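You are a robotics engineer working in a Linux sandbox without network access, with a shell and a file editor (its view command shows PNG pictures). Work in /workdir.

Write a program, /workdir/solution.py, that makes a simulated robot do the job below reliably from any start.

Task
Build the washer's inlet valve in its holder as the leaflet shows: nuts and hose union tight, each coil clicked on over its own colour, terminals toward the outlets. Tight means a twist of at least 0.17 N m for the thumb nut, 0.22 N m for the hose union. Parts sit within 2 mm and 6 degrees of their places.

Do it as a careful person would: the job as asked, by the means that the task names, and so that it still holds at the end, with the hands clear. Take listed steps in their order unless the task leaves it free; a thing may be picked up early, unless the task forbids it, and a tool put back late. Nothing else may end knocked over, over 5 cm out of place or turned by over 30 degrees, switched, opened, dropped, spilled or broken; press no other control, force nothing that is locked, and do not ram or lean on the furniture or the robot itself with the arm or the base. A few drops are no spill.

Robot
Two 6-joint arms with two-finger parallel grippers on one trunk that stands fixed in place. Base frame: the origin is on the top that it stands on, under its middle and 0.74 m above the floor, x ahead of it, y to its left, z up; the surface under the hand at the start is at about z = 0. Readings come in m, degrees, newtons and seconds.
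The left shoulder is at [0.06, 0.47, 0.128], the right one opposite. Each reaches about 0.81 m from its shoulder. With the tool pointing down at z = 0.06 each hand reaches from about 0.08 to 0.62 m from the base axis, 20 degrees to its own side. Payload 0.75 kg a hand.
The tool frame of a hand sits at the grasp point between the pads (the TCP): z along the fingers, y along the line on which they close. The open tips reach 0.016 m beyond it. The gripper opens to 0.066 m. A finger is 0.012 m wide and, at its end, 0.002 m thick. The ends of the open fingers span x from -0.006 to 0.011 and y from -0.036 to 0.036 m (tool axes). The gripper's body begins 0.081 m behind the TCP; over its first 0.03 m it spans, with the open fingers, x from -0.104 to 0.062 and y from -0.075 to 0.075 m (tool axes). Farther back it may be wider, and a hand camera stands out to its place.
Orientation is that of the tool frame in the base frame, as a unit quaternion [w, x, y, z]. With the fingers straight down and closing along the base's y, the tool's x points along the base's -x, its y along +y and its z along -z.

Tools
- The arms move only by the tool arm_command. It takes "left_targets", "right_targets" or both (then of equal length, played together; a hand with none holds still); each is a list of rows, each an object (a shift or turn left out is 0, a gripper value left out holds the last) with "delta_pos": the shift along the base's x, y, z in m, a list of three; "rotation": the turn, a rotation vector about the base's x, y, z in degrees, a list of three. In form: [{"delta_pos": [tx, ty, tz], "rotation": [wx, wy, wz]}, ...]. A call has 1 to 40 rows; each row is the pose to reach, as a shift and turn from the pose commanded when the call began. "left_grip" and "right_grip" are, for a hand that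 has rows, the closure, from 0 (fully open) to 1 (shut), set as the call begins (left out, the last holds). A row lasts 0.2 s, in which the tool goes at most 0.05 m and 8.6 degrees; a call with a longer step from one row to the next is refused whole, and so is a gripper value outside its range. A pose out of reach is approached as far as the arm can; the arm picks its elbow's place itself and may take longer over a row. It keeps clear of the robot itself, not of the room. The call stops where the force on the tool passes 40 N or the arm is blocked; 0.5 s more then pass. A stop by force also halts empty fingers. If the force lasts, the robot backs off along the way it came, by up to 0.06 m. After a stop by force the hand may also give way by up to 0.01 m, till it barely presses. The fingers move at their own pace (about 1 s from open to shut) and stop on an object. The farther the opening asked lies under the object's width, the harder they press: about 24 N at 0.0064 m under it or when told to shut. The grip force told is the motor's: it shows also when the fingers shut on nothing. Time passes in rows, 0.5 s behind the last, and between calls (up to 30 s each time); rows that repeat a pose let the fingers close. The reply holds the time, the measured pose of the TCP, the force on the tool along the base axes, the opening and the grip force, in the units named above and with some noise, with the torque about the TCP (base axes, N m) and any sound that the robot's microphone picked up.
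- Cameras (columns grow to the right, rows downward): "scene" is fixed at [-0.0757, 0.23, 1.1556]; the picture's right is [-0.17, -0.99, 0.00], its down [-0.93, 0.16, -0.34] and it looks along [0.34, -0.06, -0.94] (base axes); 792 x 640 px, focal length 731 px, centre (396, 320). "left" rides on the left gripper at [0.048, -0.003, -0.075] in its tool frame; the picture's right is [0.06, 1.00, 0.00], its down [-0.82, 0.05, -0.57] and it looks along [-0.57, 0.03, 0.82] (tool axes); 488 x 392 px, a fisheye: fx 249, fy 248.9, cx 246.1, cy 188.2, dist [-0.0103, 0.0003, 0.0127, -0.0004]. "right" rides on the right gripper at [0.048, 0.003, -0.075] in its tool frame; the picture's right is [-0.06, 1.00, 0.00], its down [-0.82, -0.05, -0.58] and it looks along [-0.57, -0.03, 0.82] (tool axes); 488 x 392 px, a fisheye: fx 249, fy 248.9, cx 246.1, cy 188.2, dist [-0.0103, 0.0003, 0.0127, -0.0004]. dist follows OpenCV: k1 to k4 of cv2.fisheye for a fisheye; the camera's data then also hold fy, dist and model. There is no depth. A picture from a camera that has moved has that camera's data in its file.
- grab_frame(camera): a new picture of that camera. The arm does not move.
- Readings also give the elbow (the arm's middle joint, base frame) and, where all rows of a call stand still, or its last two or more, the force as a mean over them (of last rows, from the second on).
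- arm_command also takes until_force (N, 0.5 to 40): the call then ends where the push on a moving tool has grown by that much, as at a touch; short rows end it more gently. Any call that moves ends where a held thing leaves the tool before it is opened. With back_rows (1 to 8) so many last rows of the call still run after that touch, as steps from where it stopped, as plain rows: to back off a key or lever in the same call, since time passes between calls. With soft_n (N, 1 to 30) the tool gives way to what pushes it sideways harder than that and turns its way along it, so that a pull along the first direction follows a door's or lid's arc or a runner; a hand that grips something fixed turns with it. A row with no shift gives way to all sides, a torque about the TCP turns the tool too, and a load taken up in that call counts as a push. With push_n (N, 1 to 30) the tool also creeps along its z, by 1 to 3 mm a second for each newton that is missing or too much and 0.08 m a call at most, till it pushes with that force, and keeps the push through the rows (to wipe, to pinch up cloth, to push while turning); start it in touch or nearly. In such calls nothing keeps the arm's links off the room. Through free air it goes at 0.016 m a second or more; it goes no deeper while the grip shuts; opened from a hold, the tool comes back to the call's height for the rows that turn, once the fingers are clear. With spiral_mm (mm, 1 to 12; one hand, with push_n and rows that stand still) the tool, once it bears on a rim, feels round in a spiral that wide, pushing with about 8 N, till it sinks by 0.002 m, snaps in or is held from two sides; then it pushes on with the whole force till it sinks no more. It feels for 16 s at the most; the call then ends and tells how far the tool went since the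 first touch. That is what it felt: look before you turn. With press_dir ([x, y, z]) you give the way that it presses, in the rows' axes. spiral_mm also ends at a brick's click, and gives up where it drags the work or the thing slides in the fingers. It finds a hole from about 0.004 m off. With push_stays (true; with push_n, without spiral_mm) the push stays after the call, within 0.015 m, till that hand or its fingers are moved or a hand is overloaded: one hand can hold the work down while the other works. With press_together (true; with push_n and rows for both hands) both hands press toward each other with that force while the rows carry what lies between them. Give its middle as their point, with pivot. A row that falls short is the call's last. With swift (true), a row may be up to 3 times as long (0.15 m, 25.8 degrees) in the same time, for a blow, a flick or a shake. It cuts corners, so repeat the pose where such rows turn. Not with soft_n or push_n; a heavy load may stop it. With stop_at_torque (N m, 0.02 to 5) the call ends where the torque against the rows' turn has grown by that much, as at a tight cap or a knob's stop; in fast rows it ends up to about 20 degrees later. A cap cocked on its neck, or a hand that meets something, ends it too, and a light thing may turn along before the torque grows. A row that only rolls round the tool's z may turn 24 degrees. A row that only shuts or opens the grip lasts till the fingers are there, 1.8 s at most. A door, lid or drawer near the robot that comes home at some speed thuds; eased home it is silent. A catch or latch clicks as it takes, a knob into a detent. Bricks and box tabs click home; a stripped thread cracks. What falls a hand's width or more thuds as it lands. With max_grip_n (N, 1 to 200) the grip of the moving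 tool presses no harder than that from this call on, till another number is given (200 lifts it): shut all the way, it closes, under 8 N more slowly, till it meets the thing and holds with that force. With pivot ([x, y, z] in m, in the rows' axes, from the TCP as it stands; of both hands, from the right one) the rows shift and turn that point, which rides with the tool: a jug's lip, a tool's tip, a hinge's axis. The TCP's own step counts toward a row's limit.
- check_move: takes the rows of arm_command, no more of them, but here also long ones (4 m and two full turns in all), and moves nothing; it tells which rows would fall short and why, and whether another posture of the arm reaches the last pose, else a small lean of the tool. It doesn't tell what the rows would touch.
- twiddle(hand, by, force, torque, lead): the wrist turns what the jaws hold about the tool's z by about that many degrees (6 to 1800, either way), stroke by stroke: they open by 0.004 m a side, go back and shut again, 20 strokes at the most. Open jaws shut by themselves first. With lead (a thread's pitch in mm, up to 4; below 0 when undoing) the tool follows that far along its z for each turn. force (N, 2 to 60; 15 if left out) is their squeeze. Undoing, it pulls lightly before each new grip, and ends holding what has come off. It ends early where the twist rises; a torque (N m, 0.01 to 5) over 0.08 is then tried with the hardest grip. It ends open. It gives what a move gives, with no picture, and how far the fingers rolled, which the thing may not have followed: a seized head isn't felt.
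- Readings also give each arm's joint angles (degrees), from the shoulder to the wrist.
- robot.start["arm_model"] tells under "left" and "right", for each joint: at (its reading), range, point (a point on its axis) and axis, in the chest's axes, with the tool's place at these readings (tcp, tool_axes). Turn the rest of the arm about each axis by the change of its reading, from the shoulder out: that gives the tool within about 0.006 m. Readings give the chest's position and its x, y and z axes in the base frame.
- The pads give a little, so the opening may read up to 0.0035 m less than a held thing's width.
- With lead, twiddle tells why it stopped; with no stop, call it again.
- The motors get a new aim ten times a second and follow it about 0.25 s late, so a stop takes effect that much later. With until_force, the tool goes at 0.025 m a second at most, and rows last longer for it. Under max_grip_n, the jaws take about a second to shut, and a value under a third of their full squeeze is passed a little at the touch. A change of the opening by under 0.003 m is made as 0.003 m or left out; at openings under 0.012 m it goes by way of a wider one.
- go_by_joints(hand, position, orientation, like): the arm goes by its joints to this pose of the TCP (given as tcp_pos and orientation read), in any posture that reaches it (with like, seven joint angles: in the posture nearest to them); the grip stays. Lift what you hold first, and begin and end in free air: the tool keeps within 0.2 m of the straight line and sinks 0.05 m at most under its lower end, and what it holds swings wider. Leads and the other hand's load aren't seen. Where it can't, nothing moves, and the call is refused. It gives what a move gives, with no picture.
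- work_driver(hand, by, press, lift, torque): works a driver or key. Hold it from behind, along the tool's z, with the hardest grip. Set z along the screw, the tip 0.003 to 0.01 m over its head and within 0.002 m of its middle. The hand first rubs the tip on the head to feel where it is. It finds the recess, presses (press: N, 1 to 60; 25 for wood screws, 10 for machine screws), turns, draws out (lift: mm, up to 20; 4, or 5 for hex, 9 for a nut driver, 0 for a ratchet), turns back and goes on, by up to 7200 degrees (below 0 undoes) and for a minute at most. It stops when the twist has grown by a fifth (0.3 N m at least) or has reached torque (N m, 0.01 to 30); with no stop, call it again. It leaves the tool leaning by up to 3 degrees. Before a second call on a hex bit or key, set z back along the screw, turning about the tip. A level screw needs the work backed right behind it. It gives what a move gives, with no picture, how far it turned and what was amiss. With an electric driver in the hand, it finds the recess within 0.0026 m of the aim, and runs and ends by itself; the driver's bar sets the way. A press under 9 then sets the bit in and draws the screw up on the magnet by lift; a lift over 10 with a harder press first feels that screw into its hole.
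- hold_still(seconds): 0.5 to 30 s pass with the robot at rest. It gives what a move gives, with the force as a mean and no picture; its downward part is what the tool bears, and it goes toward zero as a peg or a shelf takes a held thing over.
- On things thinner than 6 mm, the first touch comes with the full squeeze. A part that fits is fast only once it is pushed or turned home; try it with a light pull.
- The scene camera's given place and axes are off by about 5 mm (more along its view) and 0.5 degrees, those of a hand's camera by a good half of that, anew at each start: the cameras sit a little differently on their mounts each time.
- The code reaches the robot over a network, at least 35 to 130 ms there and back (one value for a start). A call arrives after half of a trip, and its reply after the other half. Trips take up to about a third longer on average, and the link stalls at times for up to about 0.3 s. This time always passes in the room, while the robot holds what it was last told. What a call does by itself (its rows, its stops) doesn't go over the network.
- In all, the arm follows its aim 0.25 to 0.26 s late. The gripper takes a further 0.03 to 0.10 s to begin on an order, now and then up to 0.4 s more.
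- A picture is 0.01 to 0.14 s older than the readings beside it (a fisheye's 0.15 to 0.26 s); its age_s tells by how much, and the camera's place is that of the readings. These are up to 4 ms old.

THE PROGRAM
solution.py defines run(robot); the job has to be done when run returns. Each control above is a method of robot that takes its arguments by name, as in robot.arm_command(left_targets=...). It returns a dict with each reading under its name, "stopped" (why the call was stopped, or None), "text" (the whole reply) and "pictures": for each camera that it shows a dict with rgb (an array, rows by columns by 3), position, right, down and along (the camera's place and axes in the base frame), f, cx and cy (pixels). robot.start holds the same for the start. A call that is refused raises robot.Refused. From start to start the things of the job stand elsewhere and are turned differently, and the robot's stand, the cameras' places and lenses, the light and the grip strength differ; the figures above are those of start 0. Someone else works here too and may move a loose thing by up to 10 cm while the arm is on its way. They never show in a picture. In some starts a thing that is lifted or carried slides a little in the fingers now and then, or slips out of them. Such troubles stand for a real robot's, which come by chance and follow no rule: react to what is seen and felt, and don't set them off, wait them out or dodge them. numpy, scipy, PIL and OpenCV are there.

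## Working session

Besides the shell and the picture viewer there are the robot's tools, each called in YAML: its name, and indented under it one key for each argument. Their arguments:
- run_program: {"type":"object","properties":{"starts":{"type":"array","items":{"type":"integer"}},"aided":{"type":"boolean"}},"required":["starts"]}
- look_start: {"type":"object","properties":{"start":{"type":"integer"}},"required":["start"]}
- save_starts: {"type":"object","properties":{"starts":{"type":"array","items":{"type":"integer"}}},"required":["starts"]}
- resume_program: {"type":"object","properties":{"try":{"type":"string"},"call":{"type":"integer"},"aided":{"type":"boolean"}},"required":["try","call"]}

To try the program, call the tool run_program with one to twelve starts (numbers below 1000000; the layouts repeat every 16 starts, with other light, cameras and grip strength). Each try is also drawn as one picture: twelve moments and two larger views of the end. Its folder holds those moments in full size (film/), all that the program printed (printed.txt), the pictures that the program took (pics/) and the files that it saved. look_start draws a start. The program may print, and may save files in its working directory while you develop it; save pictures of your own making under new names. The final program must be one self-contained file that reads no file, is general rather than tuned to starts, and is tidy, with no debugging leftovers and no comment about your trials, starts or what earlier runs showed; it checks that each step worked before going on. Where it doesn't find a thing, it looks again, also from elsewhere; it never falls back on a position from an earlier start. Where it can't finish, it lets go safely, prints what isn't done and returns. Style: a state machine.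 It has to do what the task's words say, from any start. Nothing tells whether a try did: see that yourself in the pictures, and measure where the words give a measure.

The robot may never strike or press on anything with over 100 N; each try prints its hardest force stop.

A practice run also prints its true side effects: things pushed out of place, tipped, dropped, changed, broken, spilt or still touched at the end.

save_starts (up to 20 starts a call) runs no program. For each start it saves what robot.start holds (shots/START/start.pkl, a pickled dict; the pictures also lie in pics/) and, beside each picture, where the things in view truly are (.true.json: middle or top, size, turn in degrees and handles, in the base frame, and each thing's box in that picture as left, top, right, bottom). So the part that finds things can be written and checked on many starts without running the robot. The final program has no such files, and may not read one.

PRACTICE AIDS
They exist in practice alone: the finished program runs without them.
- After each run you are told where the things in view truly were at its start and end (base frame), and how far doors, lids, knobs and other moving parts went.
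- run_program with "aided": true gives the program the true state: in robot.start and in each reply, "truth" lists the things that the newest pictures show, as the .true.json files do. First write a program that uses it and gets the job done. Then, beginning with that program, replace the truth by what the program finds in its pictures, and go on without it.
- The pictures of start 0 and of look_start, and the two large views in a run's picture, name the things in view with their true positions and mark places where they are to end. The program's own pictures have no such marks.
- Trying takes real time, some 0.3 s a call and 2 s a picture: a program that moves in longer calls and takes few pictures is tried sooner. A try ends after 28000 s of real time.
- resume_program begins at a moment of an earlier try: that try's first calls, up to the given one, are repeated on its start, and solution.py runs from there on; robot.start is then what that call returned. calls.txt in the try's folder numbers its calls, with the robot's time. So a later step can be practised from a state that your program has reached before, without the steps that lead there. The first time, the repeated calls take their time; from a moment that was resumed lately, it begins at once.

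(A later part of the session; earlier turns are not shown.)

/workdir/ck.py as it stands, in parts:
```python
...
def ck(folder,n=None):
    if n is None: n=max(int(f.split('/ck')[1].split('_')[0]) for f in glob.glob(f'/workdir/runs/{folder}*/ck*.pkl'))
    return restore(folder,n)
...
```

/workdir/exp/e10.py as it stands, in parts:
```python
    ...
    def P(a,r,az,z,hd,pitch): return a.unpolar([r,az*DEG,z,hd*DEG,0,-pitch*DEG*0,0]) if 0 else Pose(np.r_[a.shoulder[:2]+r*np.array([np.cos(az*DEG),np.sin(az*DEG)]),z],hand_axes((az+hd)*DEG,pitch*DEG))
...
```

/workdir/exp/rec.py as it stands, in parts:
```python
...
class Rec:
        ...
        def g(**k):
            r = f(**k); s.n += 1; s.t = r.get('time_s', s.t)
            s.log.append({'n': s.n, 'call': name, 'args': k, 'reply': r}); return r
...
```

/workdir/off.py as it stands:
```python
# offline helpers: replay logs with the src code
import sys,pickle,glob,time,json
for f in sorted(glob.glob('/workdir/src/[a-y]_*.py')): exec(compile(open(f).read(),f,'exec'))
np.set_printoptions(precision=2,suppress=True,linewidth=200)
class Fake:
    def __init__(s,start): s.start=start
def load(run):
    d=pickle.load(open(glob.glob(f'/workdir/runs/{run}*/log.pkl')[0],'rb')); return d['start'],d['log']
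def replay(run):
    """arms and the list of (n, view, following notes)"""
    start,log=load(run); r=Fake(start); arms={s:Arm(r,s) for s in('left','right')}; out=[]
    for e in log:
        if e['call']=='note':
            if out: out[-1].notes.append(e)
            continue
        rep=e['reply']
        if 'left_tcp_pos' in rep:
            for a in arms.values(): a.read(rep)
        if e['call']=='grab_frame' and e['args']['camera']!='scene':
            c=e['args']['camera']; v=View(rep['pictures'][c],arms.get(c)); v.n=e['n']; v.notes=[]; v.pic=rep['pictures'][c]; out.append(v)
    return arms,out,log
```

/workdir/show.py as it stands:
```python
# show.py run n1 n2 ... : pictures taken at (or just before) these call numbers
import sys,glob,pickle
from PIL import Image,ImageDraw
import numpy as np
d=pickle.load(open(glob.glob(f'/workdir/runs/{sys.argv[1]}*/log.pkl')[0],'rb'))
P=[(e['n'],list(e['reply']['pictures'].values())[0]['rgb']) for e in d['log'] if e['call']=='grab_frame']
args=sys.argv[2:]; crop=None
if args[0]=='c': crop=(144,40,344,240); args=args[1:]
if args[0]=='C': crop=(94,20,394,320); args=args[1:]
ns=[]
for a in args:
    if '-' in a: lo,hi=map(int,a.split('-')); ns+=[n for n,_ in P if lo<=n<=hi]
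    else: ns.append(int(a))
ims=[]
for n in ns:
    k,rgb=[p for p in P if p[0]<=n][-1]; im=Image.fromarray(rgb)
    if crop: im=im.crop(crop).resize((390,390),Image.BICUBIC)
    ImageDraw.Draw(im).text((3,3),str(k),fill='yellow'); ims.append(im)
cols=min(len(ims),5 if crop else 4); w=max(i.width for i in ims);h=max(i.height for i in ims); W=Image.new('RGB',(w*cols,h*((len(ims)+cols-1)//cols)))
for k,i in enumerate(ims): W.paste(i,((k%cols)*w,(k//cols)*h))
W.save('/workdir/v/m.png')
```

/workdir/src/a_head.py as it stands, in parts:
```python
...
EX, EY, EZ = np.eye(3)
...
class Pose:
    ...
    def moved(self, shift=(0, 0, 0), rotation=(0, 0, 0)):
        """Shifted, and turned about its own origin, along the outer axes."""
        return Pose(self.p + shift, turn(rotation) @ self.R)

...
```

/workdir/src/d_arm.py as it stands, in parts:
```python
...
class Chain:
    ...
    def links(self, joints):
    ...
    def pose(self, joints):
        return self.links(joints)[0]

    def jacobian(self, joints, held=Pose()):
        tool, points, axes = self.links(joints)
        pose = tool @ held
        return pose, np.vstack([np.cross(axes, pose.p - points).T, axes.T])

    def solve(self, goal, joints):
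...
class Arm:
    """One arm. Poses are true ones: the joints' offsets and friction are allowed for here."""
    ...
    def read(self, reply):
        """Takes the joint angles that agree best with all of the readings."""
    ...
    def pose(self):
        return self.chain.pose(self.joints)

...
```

```bash
cd /workdir && cat > t.py <<'E'
from ck import *
start,log=load('023_start17')
for e in log[-8:]:
    r=e['reply']
    if e['call']=='arm_command':
        print(e['n'],r['right_tcp_pos'],r['right_joint angles'],r['right_wrist_force'],r['right_opening'],r['stopped'])
e=log[-1]
for k,row in enumerate(e['args']['right_targets']): print(k+1,np.round(np.array(row['delta_pos'])*1000),np.round(row['rotation']))
print(e['reply']['text'])
job,name=ck('023_start17'); a=job.arm; print(name,a.pose.p,np.degrees(a.slack),np.degrees(a.aim-a.joints),job.held.p,[t.top for t in job.built])
E
OMP_NUM_THREADS=1 python3 t.py; python3 show.py 023_start17 904 908 914 917
```

```text
911 [0.142, -0.2046, 0.0432] [55.4, -7.0, 0.0, 141.6, 37.7, 42.9, -89.4] [-3.1, -2.7, 1.4] 0.0335 None
912 [0.1421, -0.2045, 0.0433] [55.4, -7.0, 0.0, 141.6, 37.7, 42.9, -89.5] [-1.7, -1.6, -0.1] 0.0229 None
915 [0.1419, -0.2028, 0.063] [55.4, -9.9, 0.0, 139.7, 35.3, 46.8, -86.0] [-0.2, 0.1, -0.8] 0.0229 None
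918 [0.3056, 0.016, 0.0863] [61.2, 30.6, 0.0, 74.3, 6.1, 60.6, -12.2] [3.2, 8.4, 3.8] 0.0204 stopped in row 16 (right hand): the force on the tool passed its limit at 58 N (the readings are from after the stop); the commanded pose is now the measured one
1 [ 0.  2. 27.] [ 1. -0.  1.]
2 [-0.  3. 49.] [ 1. -0.  1.]
3 [11. 23. 48.] [-1. -0. -3.]
4 [23. 43. 40.] [-3.  0. -7.]
5 [38. 64. 38.] [ -4.  -0. -12.]
6 [51. 84. 37.] [ -5.  -1. -16.]
7 [ 66. 103.  35.] [ -5.  -1. -20.]
8 [ 80. 122.  33.] [ -6.  -1. -24.]
9 [ 95. 141.  32.] [ -7.  -1. -29.]
10 [109. 158.  30.] [ -8.  -1. -33.]
11 [126. 177.  29.] [ -8.  -1. -37.]
12 [142. 195.  27.] [ -8.  -1. -41.]
13 [160. 213.  26.] [ -9.  -1. -45.]
14 [181. 229.  24.] [ -9.  -1. -50.]
15 [199. 246.  23.] [ -9.  -1. -54.]
16 [218. 263.  21.] [ -8.  -1. -58.]
17 [218. 263.  18.] [ -8.  -1. -58.]
18 [218. 263.  17.] [ -8.  -1. -58.]
19 [218. 263.  16.] [ -8.  -1. -58.]
20 [218. 263.  16.] [ -8.  -1. -58.]
21 [215. 265.  21.] [ -8.  -1. -58.]
time_s: 1477.1
left_tcp_pos: [0.2461, 0.3384, 0.2009]
left_orientation: [-0.01, 0.331, 0.944, 0.006]
left_wrist_force: [-0.2, 1.2, -0.1]
left_torque: [-0.02, 0.04, -0.03]
left_opening: 0.0498
left_grasp_force: 0.1
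left_joint angles: [35.6, -23.8, 0.0, 118.7, -0.3, 86.4, -3.1]
left_elbow: [0.006, 0.5091, 0.427]
right_tcp_pos: [0.3056, 0.016, 0.0863]
right_orientation: [0.095, -0.576, 0.806, 0.098]
right_wrist_force: [3.2, 8.4, 3.8]
right_torque: [0.03, -0.04, 0.0]
right_opening: 0.0204
right_grasp_force: 0.0
right_joint angles: [61.2, 30.6, 0.0, 74.3, 6.1, 60.6, -12.2]
right_elbow: [0.1579, -0.291, 0.3561]
right joints allow a turn about the tool's z of: [180.0, -160.0]
chest position: [0.0002, -0.0, 0.128]
chest axes: [[1.0, 0.0001, 0.0], [-0.0001, 1.0, 0.0], [0.0, 0.0, 1.0]]
stops so far: 1, the hardest at 58 N
stopped in row 16 (right hand): the force on the tool passed its limit at 58 N (the readings are from after the stop); the commanded pose is now the measured one
carry [ 0.15 -0.2   0.06] [-1.07  1.29  1.09  3.38 -1.26 -3.99] [-1.08  1.22  1.12  3.24 -1.23 -3.85] [0.   0.   0.02] [np.float64(0.059423299775359234), np.float64(0.04273869179522266), np.float64(0.04277576649626169), np.float64(0.04275822800959403), np.float64(0.05974486360008938), np.float64(0.05981039536387983), np.float64(0.059801445957107166), np.float64(0.07261845433045505), np.float64(0.07263537096006956), np.float64(0.07266436161910285), np.float64(0.044157039509939336), np.float64(0.0579516861761956), np.float64(0.057927461198830396), np.float64(0.07213595627738592)]
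```

View /workdir/runs/023_start17/film.png

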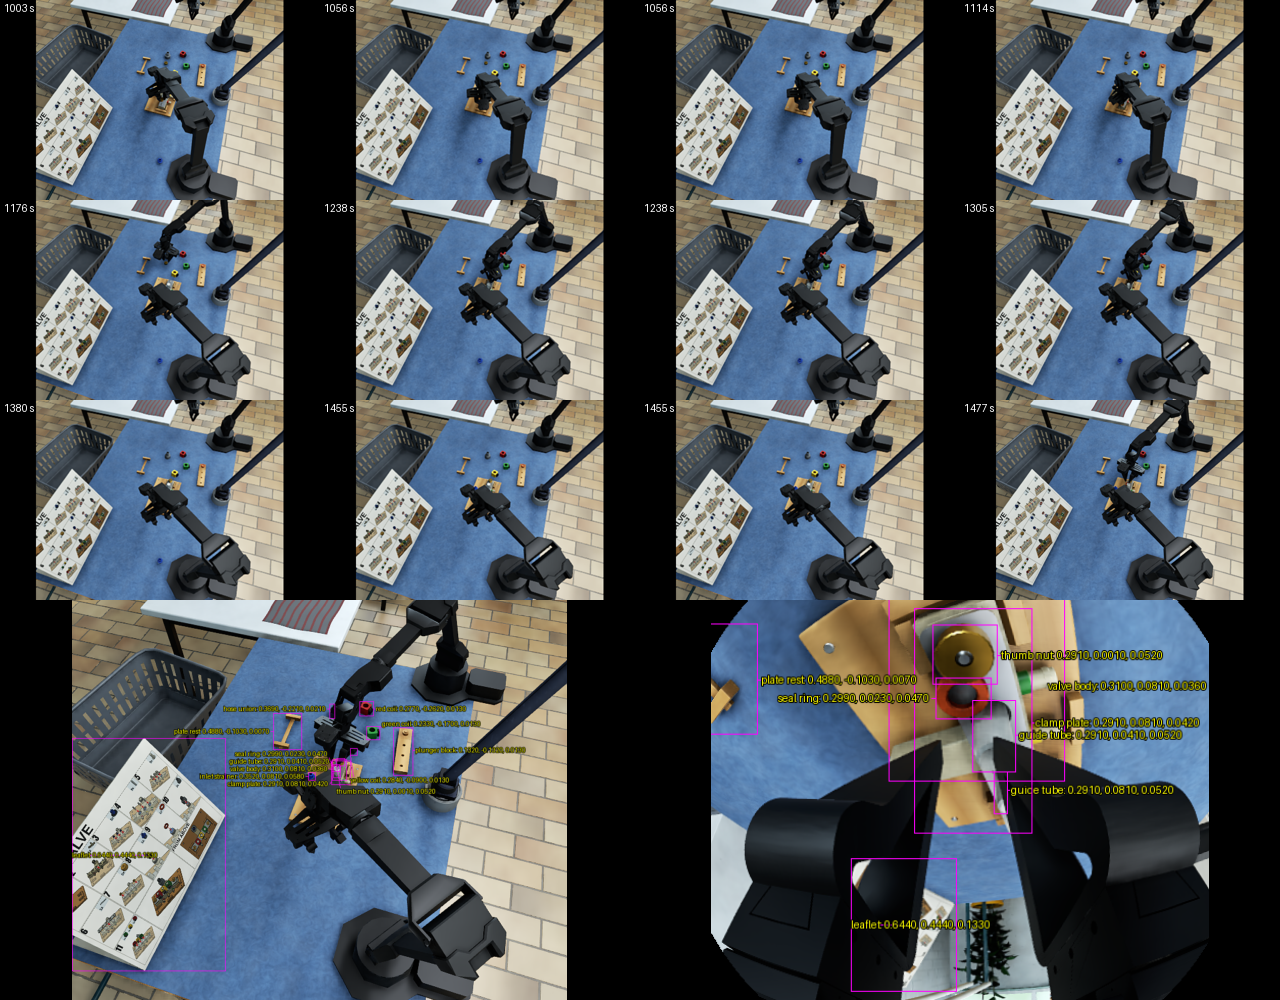

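```bash
cd /workdir
cat > t.py <<'E'
from ck import *
import os
for f in sorted(glob.glob('/workdir/runs/023_start17/ck*.pkl'),key=lambda f:int(f.split('/ck')[1].split('_')[0])):
    n=int(f.split('/ck')[1].split('_')[0]); job,name=ck('023_start17',n)
    print(n,name,job.arm.side,np.degrees(job.arm.slack),np.degrees(job.arm.joints))
start,log=load('023_start17')
for e in log:
    if e['call']=='arm_command' and e['n']>188 and 'right_targets' in e['args']: r=e['reply']; print(e['n']+652,len(e['args']['right_targets']),r['right_tcp_pos'],r['right_joint angles'],r['right_torque'],[l for l in r['text'].split('\n') if not l.startswith(('left_','right_','chest','time','right joints'))])
E
OMP_NUM_THREADS=1 python3 t.py | cut -c1-220
```

```text
652 put_in left [ 0.19 -0.29  0.64 -0.2  -0.94  0.41] [ 52.32   9.55 102.59  -0.49  68.32   4.23]
657 screw left [ 0.21 -0.41  0.5  -0.2  -1.01  0.41] [ 52.53  12.25 104.86  -0.37  64.81   4.5 ]
728 let_go left [-0.04  0.11 -0.17  0.15 -0.03 -1.04] [ 52.09  12.76 105.64   0.8   63.25 138.39]
736 choose left [-0.04 -0.21 -0.07  0.15 -0.15 -1.04] [ 51.83  10.53 102.05   1.33  69.52 137.61]
748 carry right [-0.15 -0.57  0.56  0.05 -1.53 -0.13] [ 43.85  24.29  93.97   1.86  65.9  -29.58]
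753 put_in right [-0.11 -1.1   1.8   0.05 -1.79  0.07] [62.02 38.1  59.78  1.8  85.57  3.38]
765 screw right [-0.07 -1.84  1.08  0.05 -1.41  0.14] [62.15 37.6  63.91  1.72 81.22  3.9 ]
843 let_go right [ 0.08  0.12  0.13 -0.41 -0.04  0.98] [  62.25   38.72   63.12    1.31   81.81 -144.68]
851 choose right [ 0.08 -0.57  0.25 -0.41 -0.2   0.98] [  62.31   38.22   58.51    0.71   87.73 -144.22]
872 carry left [-0.21 -0.47  1.13 -0.14 -2.2  -0.85] [ 11.6  -13.54 142.09  -1.03  68.51  -6.51]
877 put_in left [ 0.04 -1.77  2.7  -0.62 -2.73 -0.66] [ 48.3   42.    52.5    8.9  100.48  30.03]
896 let_go left [ 0.14 -2.04  2.28 -0.28 -2.3  -0.66] [48.55 40.91 57.58  8.52 95.97 29.81]
904 choose left [ 0.14 -2.38  2.1  -0.28 -2.14 -0.89] [48.54 40.73 54.86  8.83 99.73 30.61]
915 carry right [-1.07  1.29  1.09  3.38 -1.26 -3.99] [ 55.47  -9.9  139.7   35.34  46.83 -86.01]
1390 18 [0.3636, -0.1716, 0.0387] [43.7, 23.4, 0.0, 94.8, 2.0, 65.5, -29.6] [0.04, -0.02, -0.01] []
1393 6 [0.3644, -0.172, 0.0206] [43.6, 25.2, 0.0, 95.8, 1.8, 62.6, -29.3] [0.15, -0.15, 0.01] []
1394 3 [0.3647, -0.1717, 0.0209] [43.7, 25.2, 0.0, 95.8, 1.8, 62.7, -29.3] [0.08, -0.09, -0.07] []
1395 3 [0.3645, -0.1714, 0.0207] [43.7, 25.2, 0.0, 95.7, 1.8, 62.7, -29.4] [0.02, 0.02, -0.03] []
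1396 3 [0.3642, -0.1707, 0.0203] [43.8, 25.2, 0.0, 95.7, 1.8, 62.6, -29.5] [0.07, -0.04, -0.03] []
1397 2 [0.3643, -0.1706, 0.0203] [43.8, 25.2, 0.0, 95.7, 1.8, 62.6, -29.5] [-0.01, 0.06, 0.03] []
1400 7 [0.3645, -0.1697, 0.0359] [43.8, 24.3, 0.0, 94.0, 1.8, 65.9, -29.6] [-0.05, -0.01, 0.02] []
1403 14 [0.2982, -0.0089, 0.0897] [62.0, 38.1, 0.0, 59.2, 1.7, 85.8, 3.4] [0.03, -0.04, 0.0] []
1406 6 [0.2947, -0.0137, 0.0753] [62.1, 38.0, 0.0, 62.3, 1.8, 83.6, 3.8] [0.27, -0.08, -0.01] []
1407 3 [0.295, -0.0134, 0.0763] [62.1, 37.8, 0.0, 62.3, 1.8, 83.5, 3.8] [-0.12, 0.08, 0.02] []
1408 3 [0.2953, -0.0125, 0.079] [62.1, 37.6, 0.0, 62.2, 1.8, 83.4, 3.8] [-0.12, 0.09, 0.0] []
1409 3 [0.295, -0.0135, 0.0801] [62.1, 37.5, 0.0, 62.1, 1.8, 84.0, 3.8] [0.19, -0.09, 0.01] []
1410 3 [0.2955, -0.0125, 0.0821] [62.1, 37.5, 0.0, 61.7, 1.8, 84.0, 3.8] [-0.13, 0.1, 0.03] []
1411 5 [0.2948, -0.0121, 0.0831] [62.1, 37.5, 0.0, 61.6, 1.9, 84.3, 3.8] [0.2, -0.04, -0.03] []
1412 5 [0.2953, -0.0118, 0.0816] [62.1, 37.6, 0.0, 61.7, 1.9, 84.0, 3.8] [-0.1, 0.06, 0.02] []
1413 5 [0.2951, -0.0125, 0.0804] [62.1, 37.7, 0.0, 61.8, 1.9, 84.1, 3.9] [0.19, -0.08, 0.04] []
1414 6 [0.2961, -0.0112, 0.0789] [62.1, 37.7, 0.0, 62.0, 1.8, 83.4, 3.8] [-0.03, -0.06, 0.03] []
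1415 7 [0.2959, -0.0123, 0.0747] [62.1, 37.7, 0.0, 62.9, 1.6, 82.5, 3.9] [0.01, -0.08, -0.02] []
1416 7 [0.2952, -0.0129, 0.0715] [62.1, 37.7, 0.0, 63.6, 1.7, 81.8, 3.9] [0.1, -0.09, 0.02] []
1417 7 [0.2955, -0.0123, 0.0701] [62.1, 37.6, 0.0, 63.9, 1.7, 81.2, 3.9] [0.2, -0.07, -0.04] []
1420 13 [0.2963, -0.0128, 0.0742] [62.1, 37.7, 0.0, 63.0, 1.5, 82.3, 159.7] [-0.22, 0.11, 0.0] []
1421 2 [0.2959, -0.013, 0.0747] [62.1, 37.7, 0.0, 62.9, 1.5, 82.6, 159.9] [0.15, -0.03, -0.01] []
1422 16 [0.2974, -0.0116, 0.0794] [62.1, 37.6, 0.0, 62.1, 1.4, 83.1, -159.6] [-0.15, 0.16, -0.01] []
1423 3 [0.2958, -0.0121, 0.0803] [62.1, 37.6, 0.0, 61.9, 1.8, 83.7, -159.5] [0.11, -0.16, -0.01] []
1424 3 [0.2948, -0.0128, 0.0735] [62.1, 38.3, 0.0, 62.1, 2.0, 83.6, -159.6] [-0.09, 0.07, -0.01] []
1425 3 [0.2953, -0.0119, 0.0725] [62.1, 38.3, 0.0, 62.3, 1.9, 83.0, -159.6] [-0.09, 0.14, 0.0] []
1426 3 [0.2948, -0.0126, 0.0701] [62.1, 38.3, 0.0, 62.8, 1.9, 82.6, -159.6] [-0.02, 0.05, 0.0] []
1427 3 [0.2951, -0.0121, 0.07] [62.1, 38.3, 0.0, 62.8, 1.9, 82.4, -159.6] [0.18, -0.04, -0.04] []
1428 2 [0.2955, -0.0123, 0.0697] [62.0, 38.3, 0.0, 62.8, 1.9, 82.4, -159.6] [-0.14, 0.08, 0.02] []
1429 27 [0.2954, -0.0124, 0.0689] [62.1, 38.1, 0.0, 63.2, 1.7, 82.0, 159.4] [0.07, -0.11, -0.01] []
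1430 2 [0.2954, -0.0119, 0.0687] [62.1, 38.1, 0.0, 63.3, 1.8, 81.8, 159.6] [-0.15, 0.15, 0.0] []
1431 16 [0.2948, -0.0135, 0.0669] [62.1, 38.1, 0.0, 63.6, 1.7, 81.8, -159.7] [0.03, 0.01, -0.01] []
1432 3 [0.2951, -0.013, 0.0673] [62.1, 38.1, 0.0, 63.6, 1.7, 81.7, -159.9] [-0.14, 0.07, -0.02] []
1433 2 [0.2954, -0.0124, 0.0673] [62.1, 38.1, 0.0, 63.6, 1.7, 81.5, -159.9] [-0.17, 0.1, 0.0] []
1434 27 [0.295, -0.0132, 0.0664] [62.2, 38.0, 0.0, 63.9, 1.5, 81.4, 159.3] [-0.27, -0.01, 0.07] []
1435 2 [0.2953, -0.0127, 0.0661] [62.2, 38.0, 0.0, 64.0, 1.5, 81.1, 159.6] [-0.18, 0.09, -0.02] []
1436 16 [0.2945, -0.0138, 0.0649] [62.2, 38.0, 0.0, 64.2, 1.6, 81.3, -159.7] [0.04, 0.03, 0.0] []
1437 3 [0.2942, -0.0129, 0.0678] [62.2, 38.0, 0.0, 63.6, 1.8, 81.8, -159.8] [0.13, -0.13, 0.0] []
1438 3 [0.295, -0.0129, 0.068] [62.1, 38.1, 0.0, 63.5, 1.8, 81.9, -159.9] [0.1, -0.1, 0.0] []
1439 2 [0.2954, -0.0127, 0.0679] [62.1, 38.1, 0.0, 63.5, 1.7, 81.7, -159.9] [-0.21, 0.14, 0.0] []
1440 27 [0.2956, -0.0122, 0.0668] [62.1, 38.1, 0.0, 63.6, 1.7, 81.4, 159.3] [-0.1, 0.0, 0.03] []
1441 2 [0.2959, -0.0112, 0.0669] [62.1, 38.1, 0.0, 63.6, 1.7, 81.1, 159.4] [-0.17, 0.1, -0.01] []
1442 16 [0.2957, -0.012, 0.0664] [62.1, 38.2, 0.0, 63.7, 1.8, 81.3, -159.7] [-0.11, 0.11, -0.01] []
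1443 3 [0.295, -0.0121, 0.0654] [62.1, 38.3, 0.0, 63.6, 1.9, 81.5, -159.8] [-0.12, 0.14, 0.0] []
1444 2 [0.2954, -0.0119, 0.0652] [62.1, 38.3, 0.0, 63.6, 1.8, 81.3, -159.8] [-0.21, 0.12, 0.02] []
1445 27 [0.2953, -0.0128, 0.0646] [62.1, 38.2, 0.0, 64.0, 1.7, 81.1, 159.3] [0.09, -0.15, 0.0] []
1446 2 [0.2955, -0.0126, 0.0634] [62.1, 38.2, 0.0, 64.2, 1.7, 80.7, 159.6] [-0.08, 0.03, -0.05] []
1447 16 [0.2948, -0.0125, 0.0645] [62.1, 38.2, 0.0, 64.0, 1.8, 81.1, -159.8] [0.0, 0.03, -0.02] []
1448 2 [0.2956, -0.0125, 0.0644] [62.1, 38.2, 0.0, 64.0, 1.7, 81.0, -160.0] [-0.16, 0.09, 0.03] []
1449 27 [0.2954, -0.0129, 0.0634] [62.2, 38.1, 0.0, 64.3, 1.6, 80.7, 159.4] [-0.16, 0.0, 0.02] []
1450 2 [0.2954, -0.0126, 0.063] [62.2, 38.1, 0.0, 64.4, 1.6, 80.5, 159.6] [-0.14, 0.12, -0.02] []
1451 16 [0.2944, -0.0136, 0.0624] [62.1, 38.1, 0.0, 64.6, 1.8, 80.6, -159.8] [-0.07, 0.13, -0.02] []
1452 3 [0.2953, -0.0124, 0.0649] [62.1, 38.5, 0.0, 63.4, 1.8, 81.6, -160.0] [0.18, -0.08, -0.01] []
1453 2 [0.2958, -0.0124, 0.0646] [62.1, 38.4, 0.0, 63.5, 1.7, 81.5, -160.0] [-0.2, 0.12, 0.02] []
1454 27 [0.2951, -0.0131, 0.0638] [62.2, 38.1, 0.0, 64.2, 1.6, 80.9, 159.5] [0.28, -0.03, -0.01] []
1455 2 [0.295, -0.0126, 0.063] [62.2, 38.1, 0.0, 64.3, 1.7, 80.6, 159.7] [-0.11, 0.11, 0.0] []
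1456 16 [0.2942, -0.014, 0.0622] [62.2, 38.2, 0.0, 64.5, 1.7, 80.9, -160.0] [-0.01, 0.04, 0.0] []
1457 3 [0.2949, -0.0126, 0.0631] [62.2, 38.4, 0.0, 63.8, 1.7, 81.2, -160.1] [-0.14, 0.14, 0.0] []
1458 2 [0.2958, -0.0124, 0.063] [62.1, 38.4, 0.0, 63.8, 1.6, 81.0, -160.1] [-0.25, 0.1, 0.01] []
1459 27 [0.2948, -0.0126, 0.0621] [62.3, 38.3, 0.0, 64.2, 1.5, 80.9, 95.9] [-0.04, 0.0, -0.1] ['stopped in row 24 (right hand): the torque grew by the amount asked; the commanded pose is now the measured one']
1460 2 [0.2949, -0.0117, 0.0608] [62.2, 37.9, 0.0, 65.2, 1.7, 79.3, 95.3] [-0.25, 0.06, -0.03] []
1461 13 [0.2966, -0.0122, 0.0629] [62.6, 38.6, 0.0, 63.6, 0.2, 81.1, -159.9] [-0.15, 0.12, -0.03] []
1462 3 [0.2955, -0.0124, 0.064] [62.6, 38.6, 0.0, 63.3, 0.4, 81.7, -160.0] [-0.06, -0.08, -0.02] []
1463 3 [0.295, -0.012, 0.0641] [62.4, 38.6, 0.0, 63.2, 1.0, 81.7, -160.0] [-0.06, -0.02, 0.02] []
1464 3 [0.2958, -0.012, 0.066] [62.3, 38.7, 0.0, 62.8, 1.2, 82.1, -160.0] [0.11, -0.13, 0.03] []
1465 3 [0.2958, -0.0121, 0.0659] [62.3, 38.7, 0.0, 62.9, 1.3, 82.1, -160.0] [-0.02, -0.07, 0.03] []
1466 3 [0.2955, -0.0116, 0.065] [62.3, 38.7, 0.0, 63.0, 1.4, 81.9, -160.0] [0.02, -0.1, -0.02] []
1467 3 [0.2955, -0.0118, 0.0648] [62.3, 38.7, 0.0, 63.1, 1.4, 81.8, -160.0] [0.14, -0.11, 0.01] []
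1468 3 [0.2948, -0.0126, 0.0636] [62.3, 38.7, 0.0, 63.3, 1.4, 81.9, -160.0] [0.13, -0.06, 0.02] []
1469 2 [0.2952, -0.0127, 0.0634] [62.2, 38.7, 0.0, 63.4, 1.4, 81.7, -160.0] [-0.21, 0.12, 0.02] []
1470 8 [0.2943, -0.013, 0.0636] [62.2, 38.9, 0.0, 62.9, 1.7, 82.5, -128.8] [0.05, 0.12, 0.02] []
1471 24 [0.2945, -0.0125, 0.0637] [62.0, 39.3, 0.0, 62.3, 2.2, 83.0, -93.4] [-0.14, 0.13, -0.25] ['stopped in row 5 (right hand): the torque grew by the amount asked; the commanded pose is now the measured one']
1472 2 [0.2941, -0.0126, 0.061] [61.7, 38.6, 0.0, 64.0, 3.1, 81.1, -94.7] [-0.15, -0.04, 0.02] []
1473 4 [0.2952, -0.0138, 0.0632] [61.0, 38.5, 0.0, 63.8, 4.5, 81.5, -161.8] [-0.07, 0.03, 0.01] []
1474 3 [0.2957, -0.0125, 0.0617] [61.0, 38.5, 0.0, 64.1, 4.5, 80.8, -163.8] [-0.18, -0.01, 0.02] []
1475 3 [0.295, -0.0121, 0.0613] [61.6, 38.4, 0.0, 64.3, 3.2, 80.5, -165.3] [-0.05, 0.0, -0.03] []
1476 3 [0.295, -0.0126, 0.0618] [61.8, 38.4, 0.0, 64.2, 2.6, 80.8, -165.3] [0.2, -0.02, -0.03] []
1477 3 [0.2958, -0.0121, 0.0642] [62.0, 38.4, 0.0, 63.7, 2.0, 81.1, -165.0] [0.21, -0.05, -0.01] []
1478 3 [0.2959, -0.0114, 0.0655] [62.0, 38.4, 0.0, 63.4, 2.0, 81.4, -164.6] [-0.19, 0.15, 0.03] []
1479 3 [0.2951, -0.0124, 0.065] [62.1, 38.4, 0.0, 63.5, 1.7, 81.6, -164.4] [0.17, -0.12, 0.01] []
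1480 3 [0.2948, -0.0114, 0.0645] [62.1, 38.5, 0.0, 63.4, 2.0, 81.4, -163.7] [0.19, -0.08, 0.03] []
1481 3 [0.2945, -0.0123, 0.0629] [62.1, 38.7, 0.0, 63.4, 1.8, 81.6, -163.7] [-0.1, -0.02, -0.01] []
1482 2 [0.2951, -0.0123, 0.0628] [62.1, 38.7, 0.0, 63.5, 1.8, 81.5, -163.8] [-0.22, 0.07, 0.03] []
1483 9 [0.2958, -0.0118, 0.0625] [62.2, 38.7, 0.0, 63.5, 1.4, 81.2, -146.6] [-0.13, 0.06, -0.08] ['stopped in row 6 (right hand): the torque grew by the amount asked; the commanded pose is now the measured one']
1484 2 [0.2966, -0.0118, 0.0607] [62.5, 38.5, 0.0, 64.1, 0.4, 80.4, -145.7] [-0.1, 0.19, 0.05] []
1485 1 [0.2982, -0.0115, 0.0606] [62.3, 38.5, 0.0, 64.2, 0.6, 79.9, -160.9] [-0.16, 0.05, 0.01] []
1486 3 [0.298, -0.0117, 0.0605] [62.2, 38.5, 0.0, 64.2, 0.9, 79.9, -160.1] [0.03, -0.08, 0.01] []
1487 3 [0.2973, -0.0123, 0.0606] [62.2, 38.4, 0.0, 64.3, 1.2, 80.1, -159.2] [0.1, -0.14, 0.04] []
1488 3 [0.2952, -0.0136, 0.0608] [62.2, 38.4, 0.0, 64.3, 1.4, 80.8, -158.2] [0.0, -0.07, 0.04] []
1489 3 [0.2938, -0.0138, 0.0617] [62.3, 38.4, 0.0, 64.1, 1.6, 81.2, -157.9] [0.11, -0.17, -0.01] []
1490 3 [0.294, -0.0122, 0.0661] [62.3, 38.4, 0.0, 63.3, 1.6, 82.0, -157.8] [0.16, -0.05, 0.01] []
1491 3 [0.2946, -0.0115, 0.0663] [62.3, 38.4, 0.0, 63.3, 1.6, 81.7, -157.6] [-0.15, 0.1, -0.01] []
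1492 3 [0.295, -0.0124, 0.0656] [62.2, 38.4, 0.0, 63.4, 1.6, 81.7, -157.6] [-0.13, 0.13, 0.03] []
1493 3 [0.295, -0.0123, 0.0645] [62.2, 38.7, 0.0, 63.1, 1.6, 82.0, -158.0] [0.16, -0.03, -0.02] []
1494 2 [0.2951, -0.0124, 0.0645] [62.2, 38.7, 0.0, 63.1, 1.6, 82.0, -158.0] [-0.22, 0.09, 0.02] []
1495 6 [0.2961, -0.0122, 0.0641] [62.2, 38.7, 0.0, 63.1, 1.3, 81.8, -144.7] [-0.1, 0.17, -0.08] ['stopped in row 5 (right hand): the torque grew by the amount asked; the commanded pose is now the measured one']
1498 5 [0.2961, -0.0122, 0.0641] [62.3, 38.7, 0.0, 63.1, 1.2, 81.8, -144.8] [0.15, 0.13, 0.01] []
1499 2 [0.2967, -0.0124, 0.0642] [62.3, 38.7, 0.0, 63.1, 1.0, 81.8, -144.4] [0.03, 0.0, -0.02] []
1500 9 [0.2973, -0.0132, 0.0923] [62.3, 38.3, 0.0, 58.5, 0.7, 87.7, -144.2] [-0.14, 0.05, -0.01] []
1501 2 [0.2973, -0.0131, 0.0926] [62.3, 38.2, 0.0, 58.5, 0.7, 87.7, -144.2] [-0.11, 0.06, 0.0] []
1504 39 [0.2699, -0.3896, 0.2092] [19.9, -22.2, 0.0, 116.1, 1.2, 90.9, 2.5] [-0.08, 0.2, 0.01] []
1558 31 [0.1449, -0.212, 0.0562] [55.8, -10.7, 0.0, 141.3, 32.1, 44.7, -83.3] [0.06, -0.04, -0.05] []
1561 6 [0.1425, -0.2062, 0.0431] [55.4, -7.2, 0.0, 141.6, 36.8, 42.9, -88.7] [0.05, -0.02, -0.06] []
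1562 3 [0.1423, -0.2052, 0.0441] [55.4, -7.2, 0.0, 141.6, 37.5, 42.9, -89.4] [-0.06, 0.08, 0.05] []
1563 3 [0.142, -0.2046, 0.0432] [55.4, -7.0, 0.0, 141.6, 37.7, 42.9, -89.4] [0.01, -0.08, 0.02] []
1564 2 [0.1421, -0.2045, 0.0433] [55.4, -7.0, 0.0, 141.6, 37.7, 42.9, -89.5] [-0.01, -0.04, -0.01] []
1567 7 [0.1419, -0.2028, 0.063] [55.4, -9.9, 0.0, 139.7, 35.3, 46.8, -86.0] [0.01, 0.01, 0.01] []
1570 21 [0.3056, 0.016, 0.0863] [61.2, 30.6, 0.0, 74.3, 6.1, 60.6, -12.2] [0.03, -0.04, 0.0] ['stops so far: 1, the hardest at 58 N', 'stopped in row 16 (right hand): the force on the tool passed its limit at 58 N (the r
```

```bash
cd /workdir && cat > t.py <<'E'
from off import *
import os
def samples(run):
    start,log=load(run); r=Fake(start); out={}
    for side in('left','right'):
        a=Arm(r,side); c=a.told.pose(a.aim); q=a.aim; S=[]
        for e in log:
            if e['call']=='arm_command' and side+'_targets' in e['args']:
                rows=e['args'][side+'_targets']; P=[c.moved(x['delta_pos'],np.radians(x['rotation'])) for x in rows]; c=P[-1]
                if e['reply']['stopped'] or 'out of reach' in e['reply']['text']: break
                a.read(e['reply'])
                if len(rows)>7:
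                    q1=a.told.solve(P[-1],a.joints); q2=a.told.solve(P[-2],a.joints); way=(q2-q1)/Arm.BAND
                    if np.abs(way).max()<1.2: S.append((a.joints,q1-a.joints,np.abs(way)>.85))
        out[side]=(a,S)
    return out
def feats(a,q):
    tool,pts,axes=a.told.links(q); g=lambda j,p:np.cross(p-pts[j],-EZ)@axes[j]
    hand=tool((0,0,-.1)); F=np.zeros((6,9))
    F[1,0]=g(1,pts[2]); F[1,1]=g(1,pts[4]); F[1,2]=g(1,hand)-g(1,pts[4]); F[2,3]=g(2,pts[4]); F[2,4]=g(2,hand)-g(2,pts[4]); F[3,5]=g(3,hand); F[4,5]=g(4,hand)
    F[:,6:]=np.linalg.inv(a.told.jacobian(q)[1])[:,:3]
    return F
for run in ['014_start17']+['012_start%d'%s for s in (18,20,22,23,24)]:
    for side,(a,S) in samples(run).items():
        A=np.vstack([feats(a,q)[m] for q,y,m in S]); Y=np.concatenate([y[m] for q,y,m in S]); J=np.concatenate([np.arange(6)[m] for q,y,m in S])
        A=np.c_[A[:,0],A[:,1]+A[:,2],A[:,3]+A[:,4],A[:,5:]]
        x=np.linalg.lstsq(A,Y,rcond=None)[0]; res=Y-A@x
        print(run,side,len(S),'deg/m',np.degrees(x[:4]),'dp',x[4:]*1000,'raw',np.degrees([Y[J==j].std() for j in range(6)]),'res',np.degrees([np.sqrt((res[J==j]**2).mean()) for j in range(6)]))
E
OMP_NUM_THREADS=1 python3 t.py
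```

```text
014_start17 left 32 deg/m [ 0.38 -2.12 -1.3  -5.04] dp [-0.83 -0.4  -6.29] raw [0.2  0.41 0.28 0.32 0.3  0.51] res [0.22 0.21 0.22 0.23 0.28 0.36]
014_start17 right 17 deg/m [-1.68 -1.6  -1.08 -2.84] dp [-0.4   0.92 -8.02] raw [0.15 0.49 0.26 0.36 0.23 0.52] res [0.17 0.24 0.14 0.27 0.2  0.36]
012_start18 left 19 deg/m [-0.63 -1.99 -1.46 -2.7 ] dp [-0.41 -1.05 -5.18] raw [0.18 0.39 0.24 0.26 0.24 0.41] res [0.2  0.23 0.2  0.19 0.19 0.25]
012_start18 right 17 deg/m [-1.58 -1.75 -0.9  -1.09] dp [ 0.53  1.48 -7.98] raw [0.16 0.46 0.24 0.29 0.29 0.42] res [0.14 0.21 0.14 0.17 0.16 0.22]
012_start20 left 19 deg/m [ 0.28 -2.46 -1.4  -1.69] dp [-0.57 -1.49 -6.44] raw [0.13 0.44 0.3  0.28 0.41 0.42] res [0.19 0.3  0.22 0.3  0.34 0.22]
012_start20 right 17 deg/m [-1.42 -1.63 -1.15 -1.62] dp [-0.43  1.97 -7.67] raw [0.14 0.47 0.28 0.27 0.27 0.48] res [0.14 0.25 0.17 0.19 0.22 0.35]
012_start22 left 19 deg/m [-0.96 -1.76 -1.7  -3.15] dp [-0.82 -0.64 -6.79] raw [0.18 0.43 0.29 0.35 0.33 0.53] res [0.2  0.23 0.21 0.35 0.26 0.35]
012_start22 right 17 deg/m [-1.71 -1.7  -0.99  0.66] dp [-0.14  1.48 -7.47] raw [0.13 0.48 0.28 0.32 0.23 0.45] res [0.13 0.22 0.19 0.21 0.19 0.27]
012_start23 left 19 deg/m [-0.96 -2.1  -1.25  0.17] dp [ 0.39 -0.74 -4.45] raw [0.17 0.44 0.23 0.23 0.27 0.41] res [0.16 0.21 0.2  0.22 0.25 0.31]
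012_start23 right 17 deg/m [-1.35 -1.6  -0.91 -5.54] dp [ 0.68  1.33 -8.64] raw [0.13 0.42 0.3  0.34 0.33 0.48] res [0.13 0.19 0.22 0.15 0.27 0.25]
012_start24 left 19 deg/m [-1.02 -1.9  -1.73 -2.59] dp [-0.13 -0.85 -6.88] raw [0.1  0.43 0.21 0.31 0.28 0.52] res [0.13 0.2  0.13 0.18 0.23 0.2 ]
012_start24 right 17 deg/m [-2.2  -1.62 -0.49 -1.06] dp [ 0.09  1.62 -7.79] raw [0.13 0.54 0.24 0.29 0.26 0.5 ] res [0.15 0.25 0.24 0.23 0.22 0.37]
```

```bash
cd /workdir && ls && wc -l src/*.py exp/*.py && cat mk.sh
```

```text
__pycache__
an5.py
ba.py
ba10.pkl
cal0.pkl
cal10.pkl
ck.py
close.pkl
dev.py
ef.py
ef2.py
ef3.py
ef4.py
errfit.py
exp
geo.py
gm.py
kin.py
mk.sh
mont.py
mount0.pkl
off.py
pics
plot.py
rm.py
runs
sfm.py
sfm0.pkl
sfm1.pkl
shots
show.py
solution.py
src
start0
sv.py
t.py
t2.py
t3.py
v
   76 src/a_head.py
  110 src/b_shapes.py
   77 src/c_view.py
  290 src/d_arm.py
  142 src/e_calib.py
   93 src/f_kinds.py
  144 src/g_see.py
  129 src/h_room.py
   38 src/i_steps.py
   34 src/j_find.py
  269 src/k_job.py
    4 src/z_run.py
   26 exp/base.py
   21 exp/e10.py
   11 exp/e2.py
   35 exp/e3.py
   11 exp/e4.py
   26 exp/e5.py
   16 exp/e6.py
   32 exp/e7.py
   34 exp/e8.py
   34 exp/e9.py
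   23 exp/kin_part.py
   68 exp/rec.py
    8 exp/x.py
 1751 total
#!/bin/bash
cd /workdir
if [ "$1" = final ]; then cat src/*.py | grep -v "# DEV" > solution.py; else (cat src/*.py | sed 's/^def run(robot)/def main(robot)/'; cat exp/rec.py "$@") > solution.py; fi
python3 -m py_compile solution.py
```

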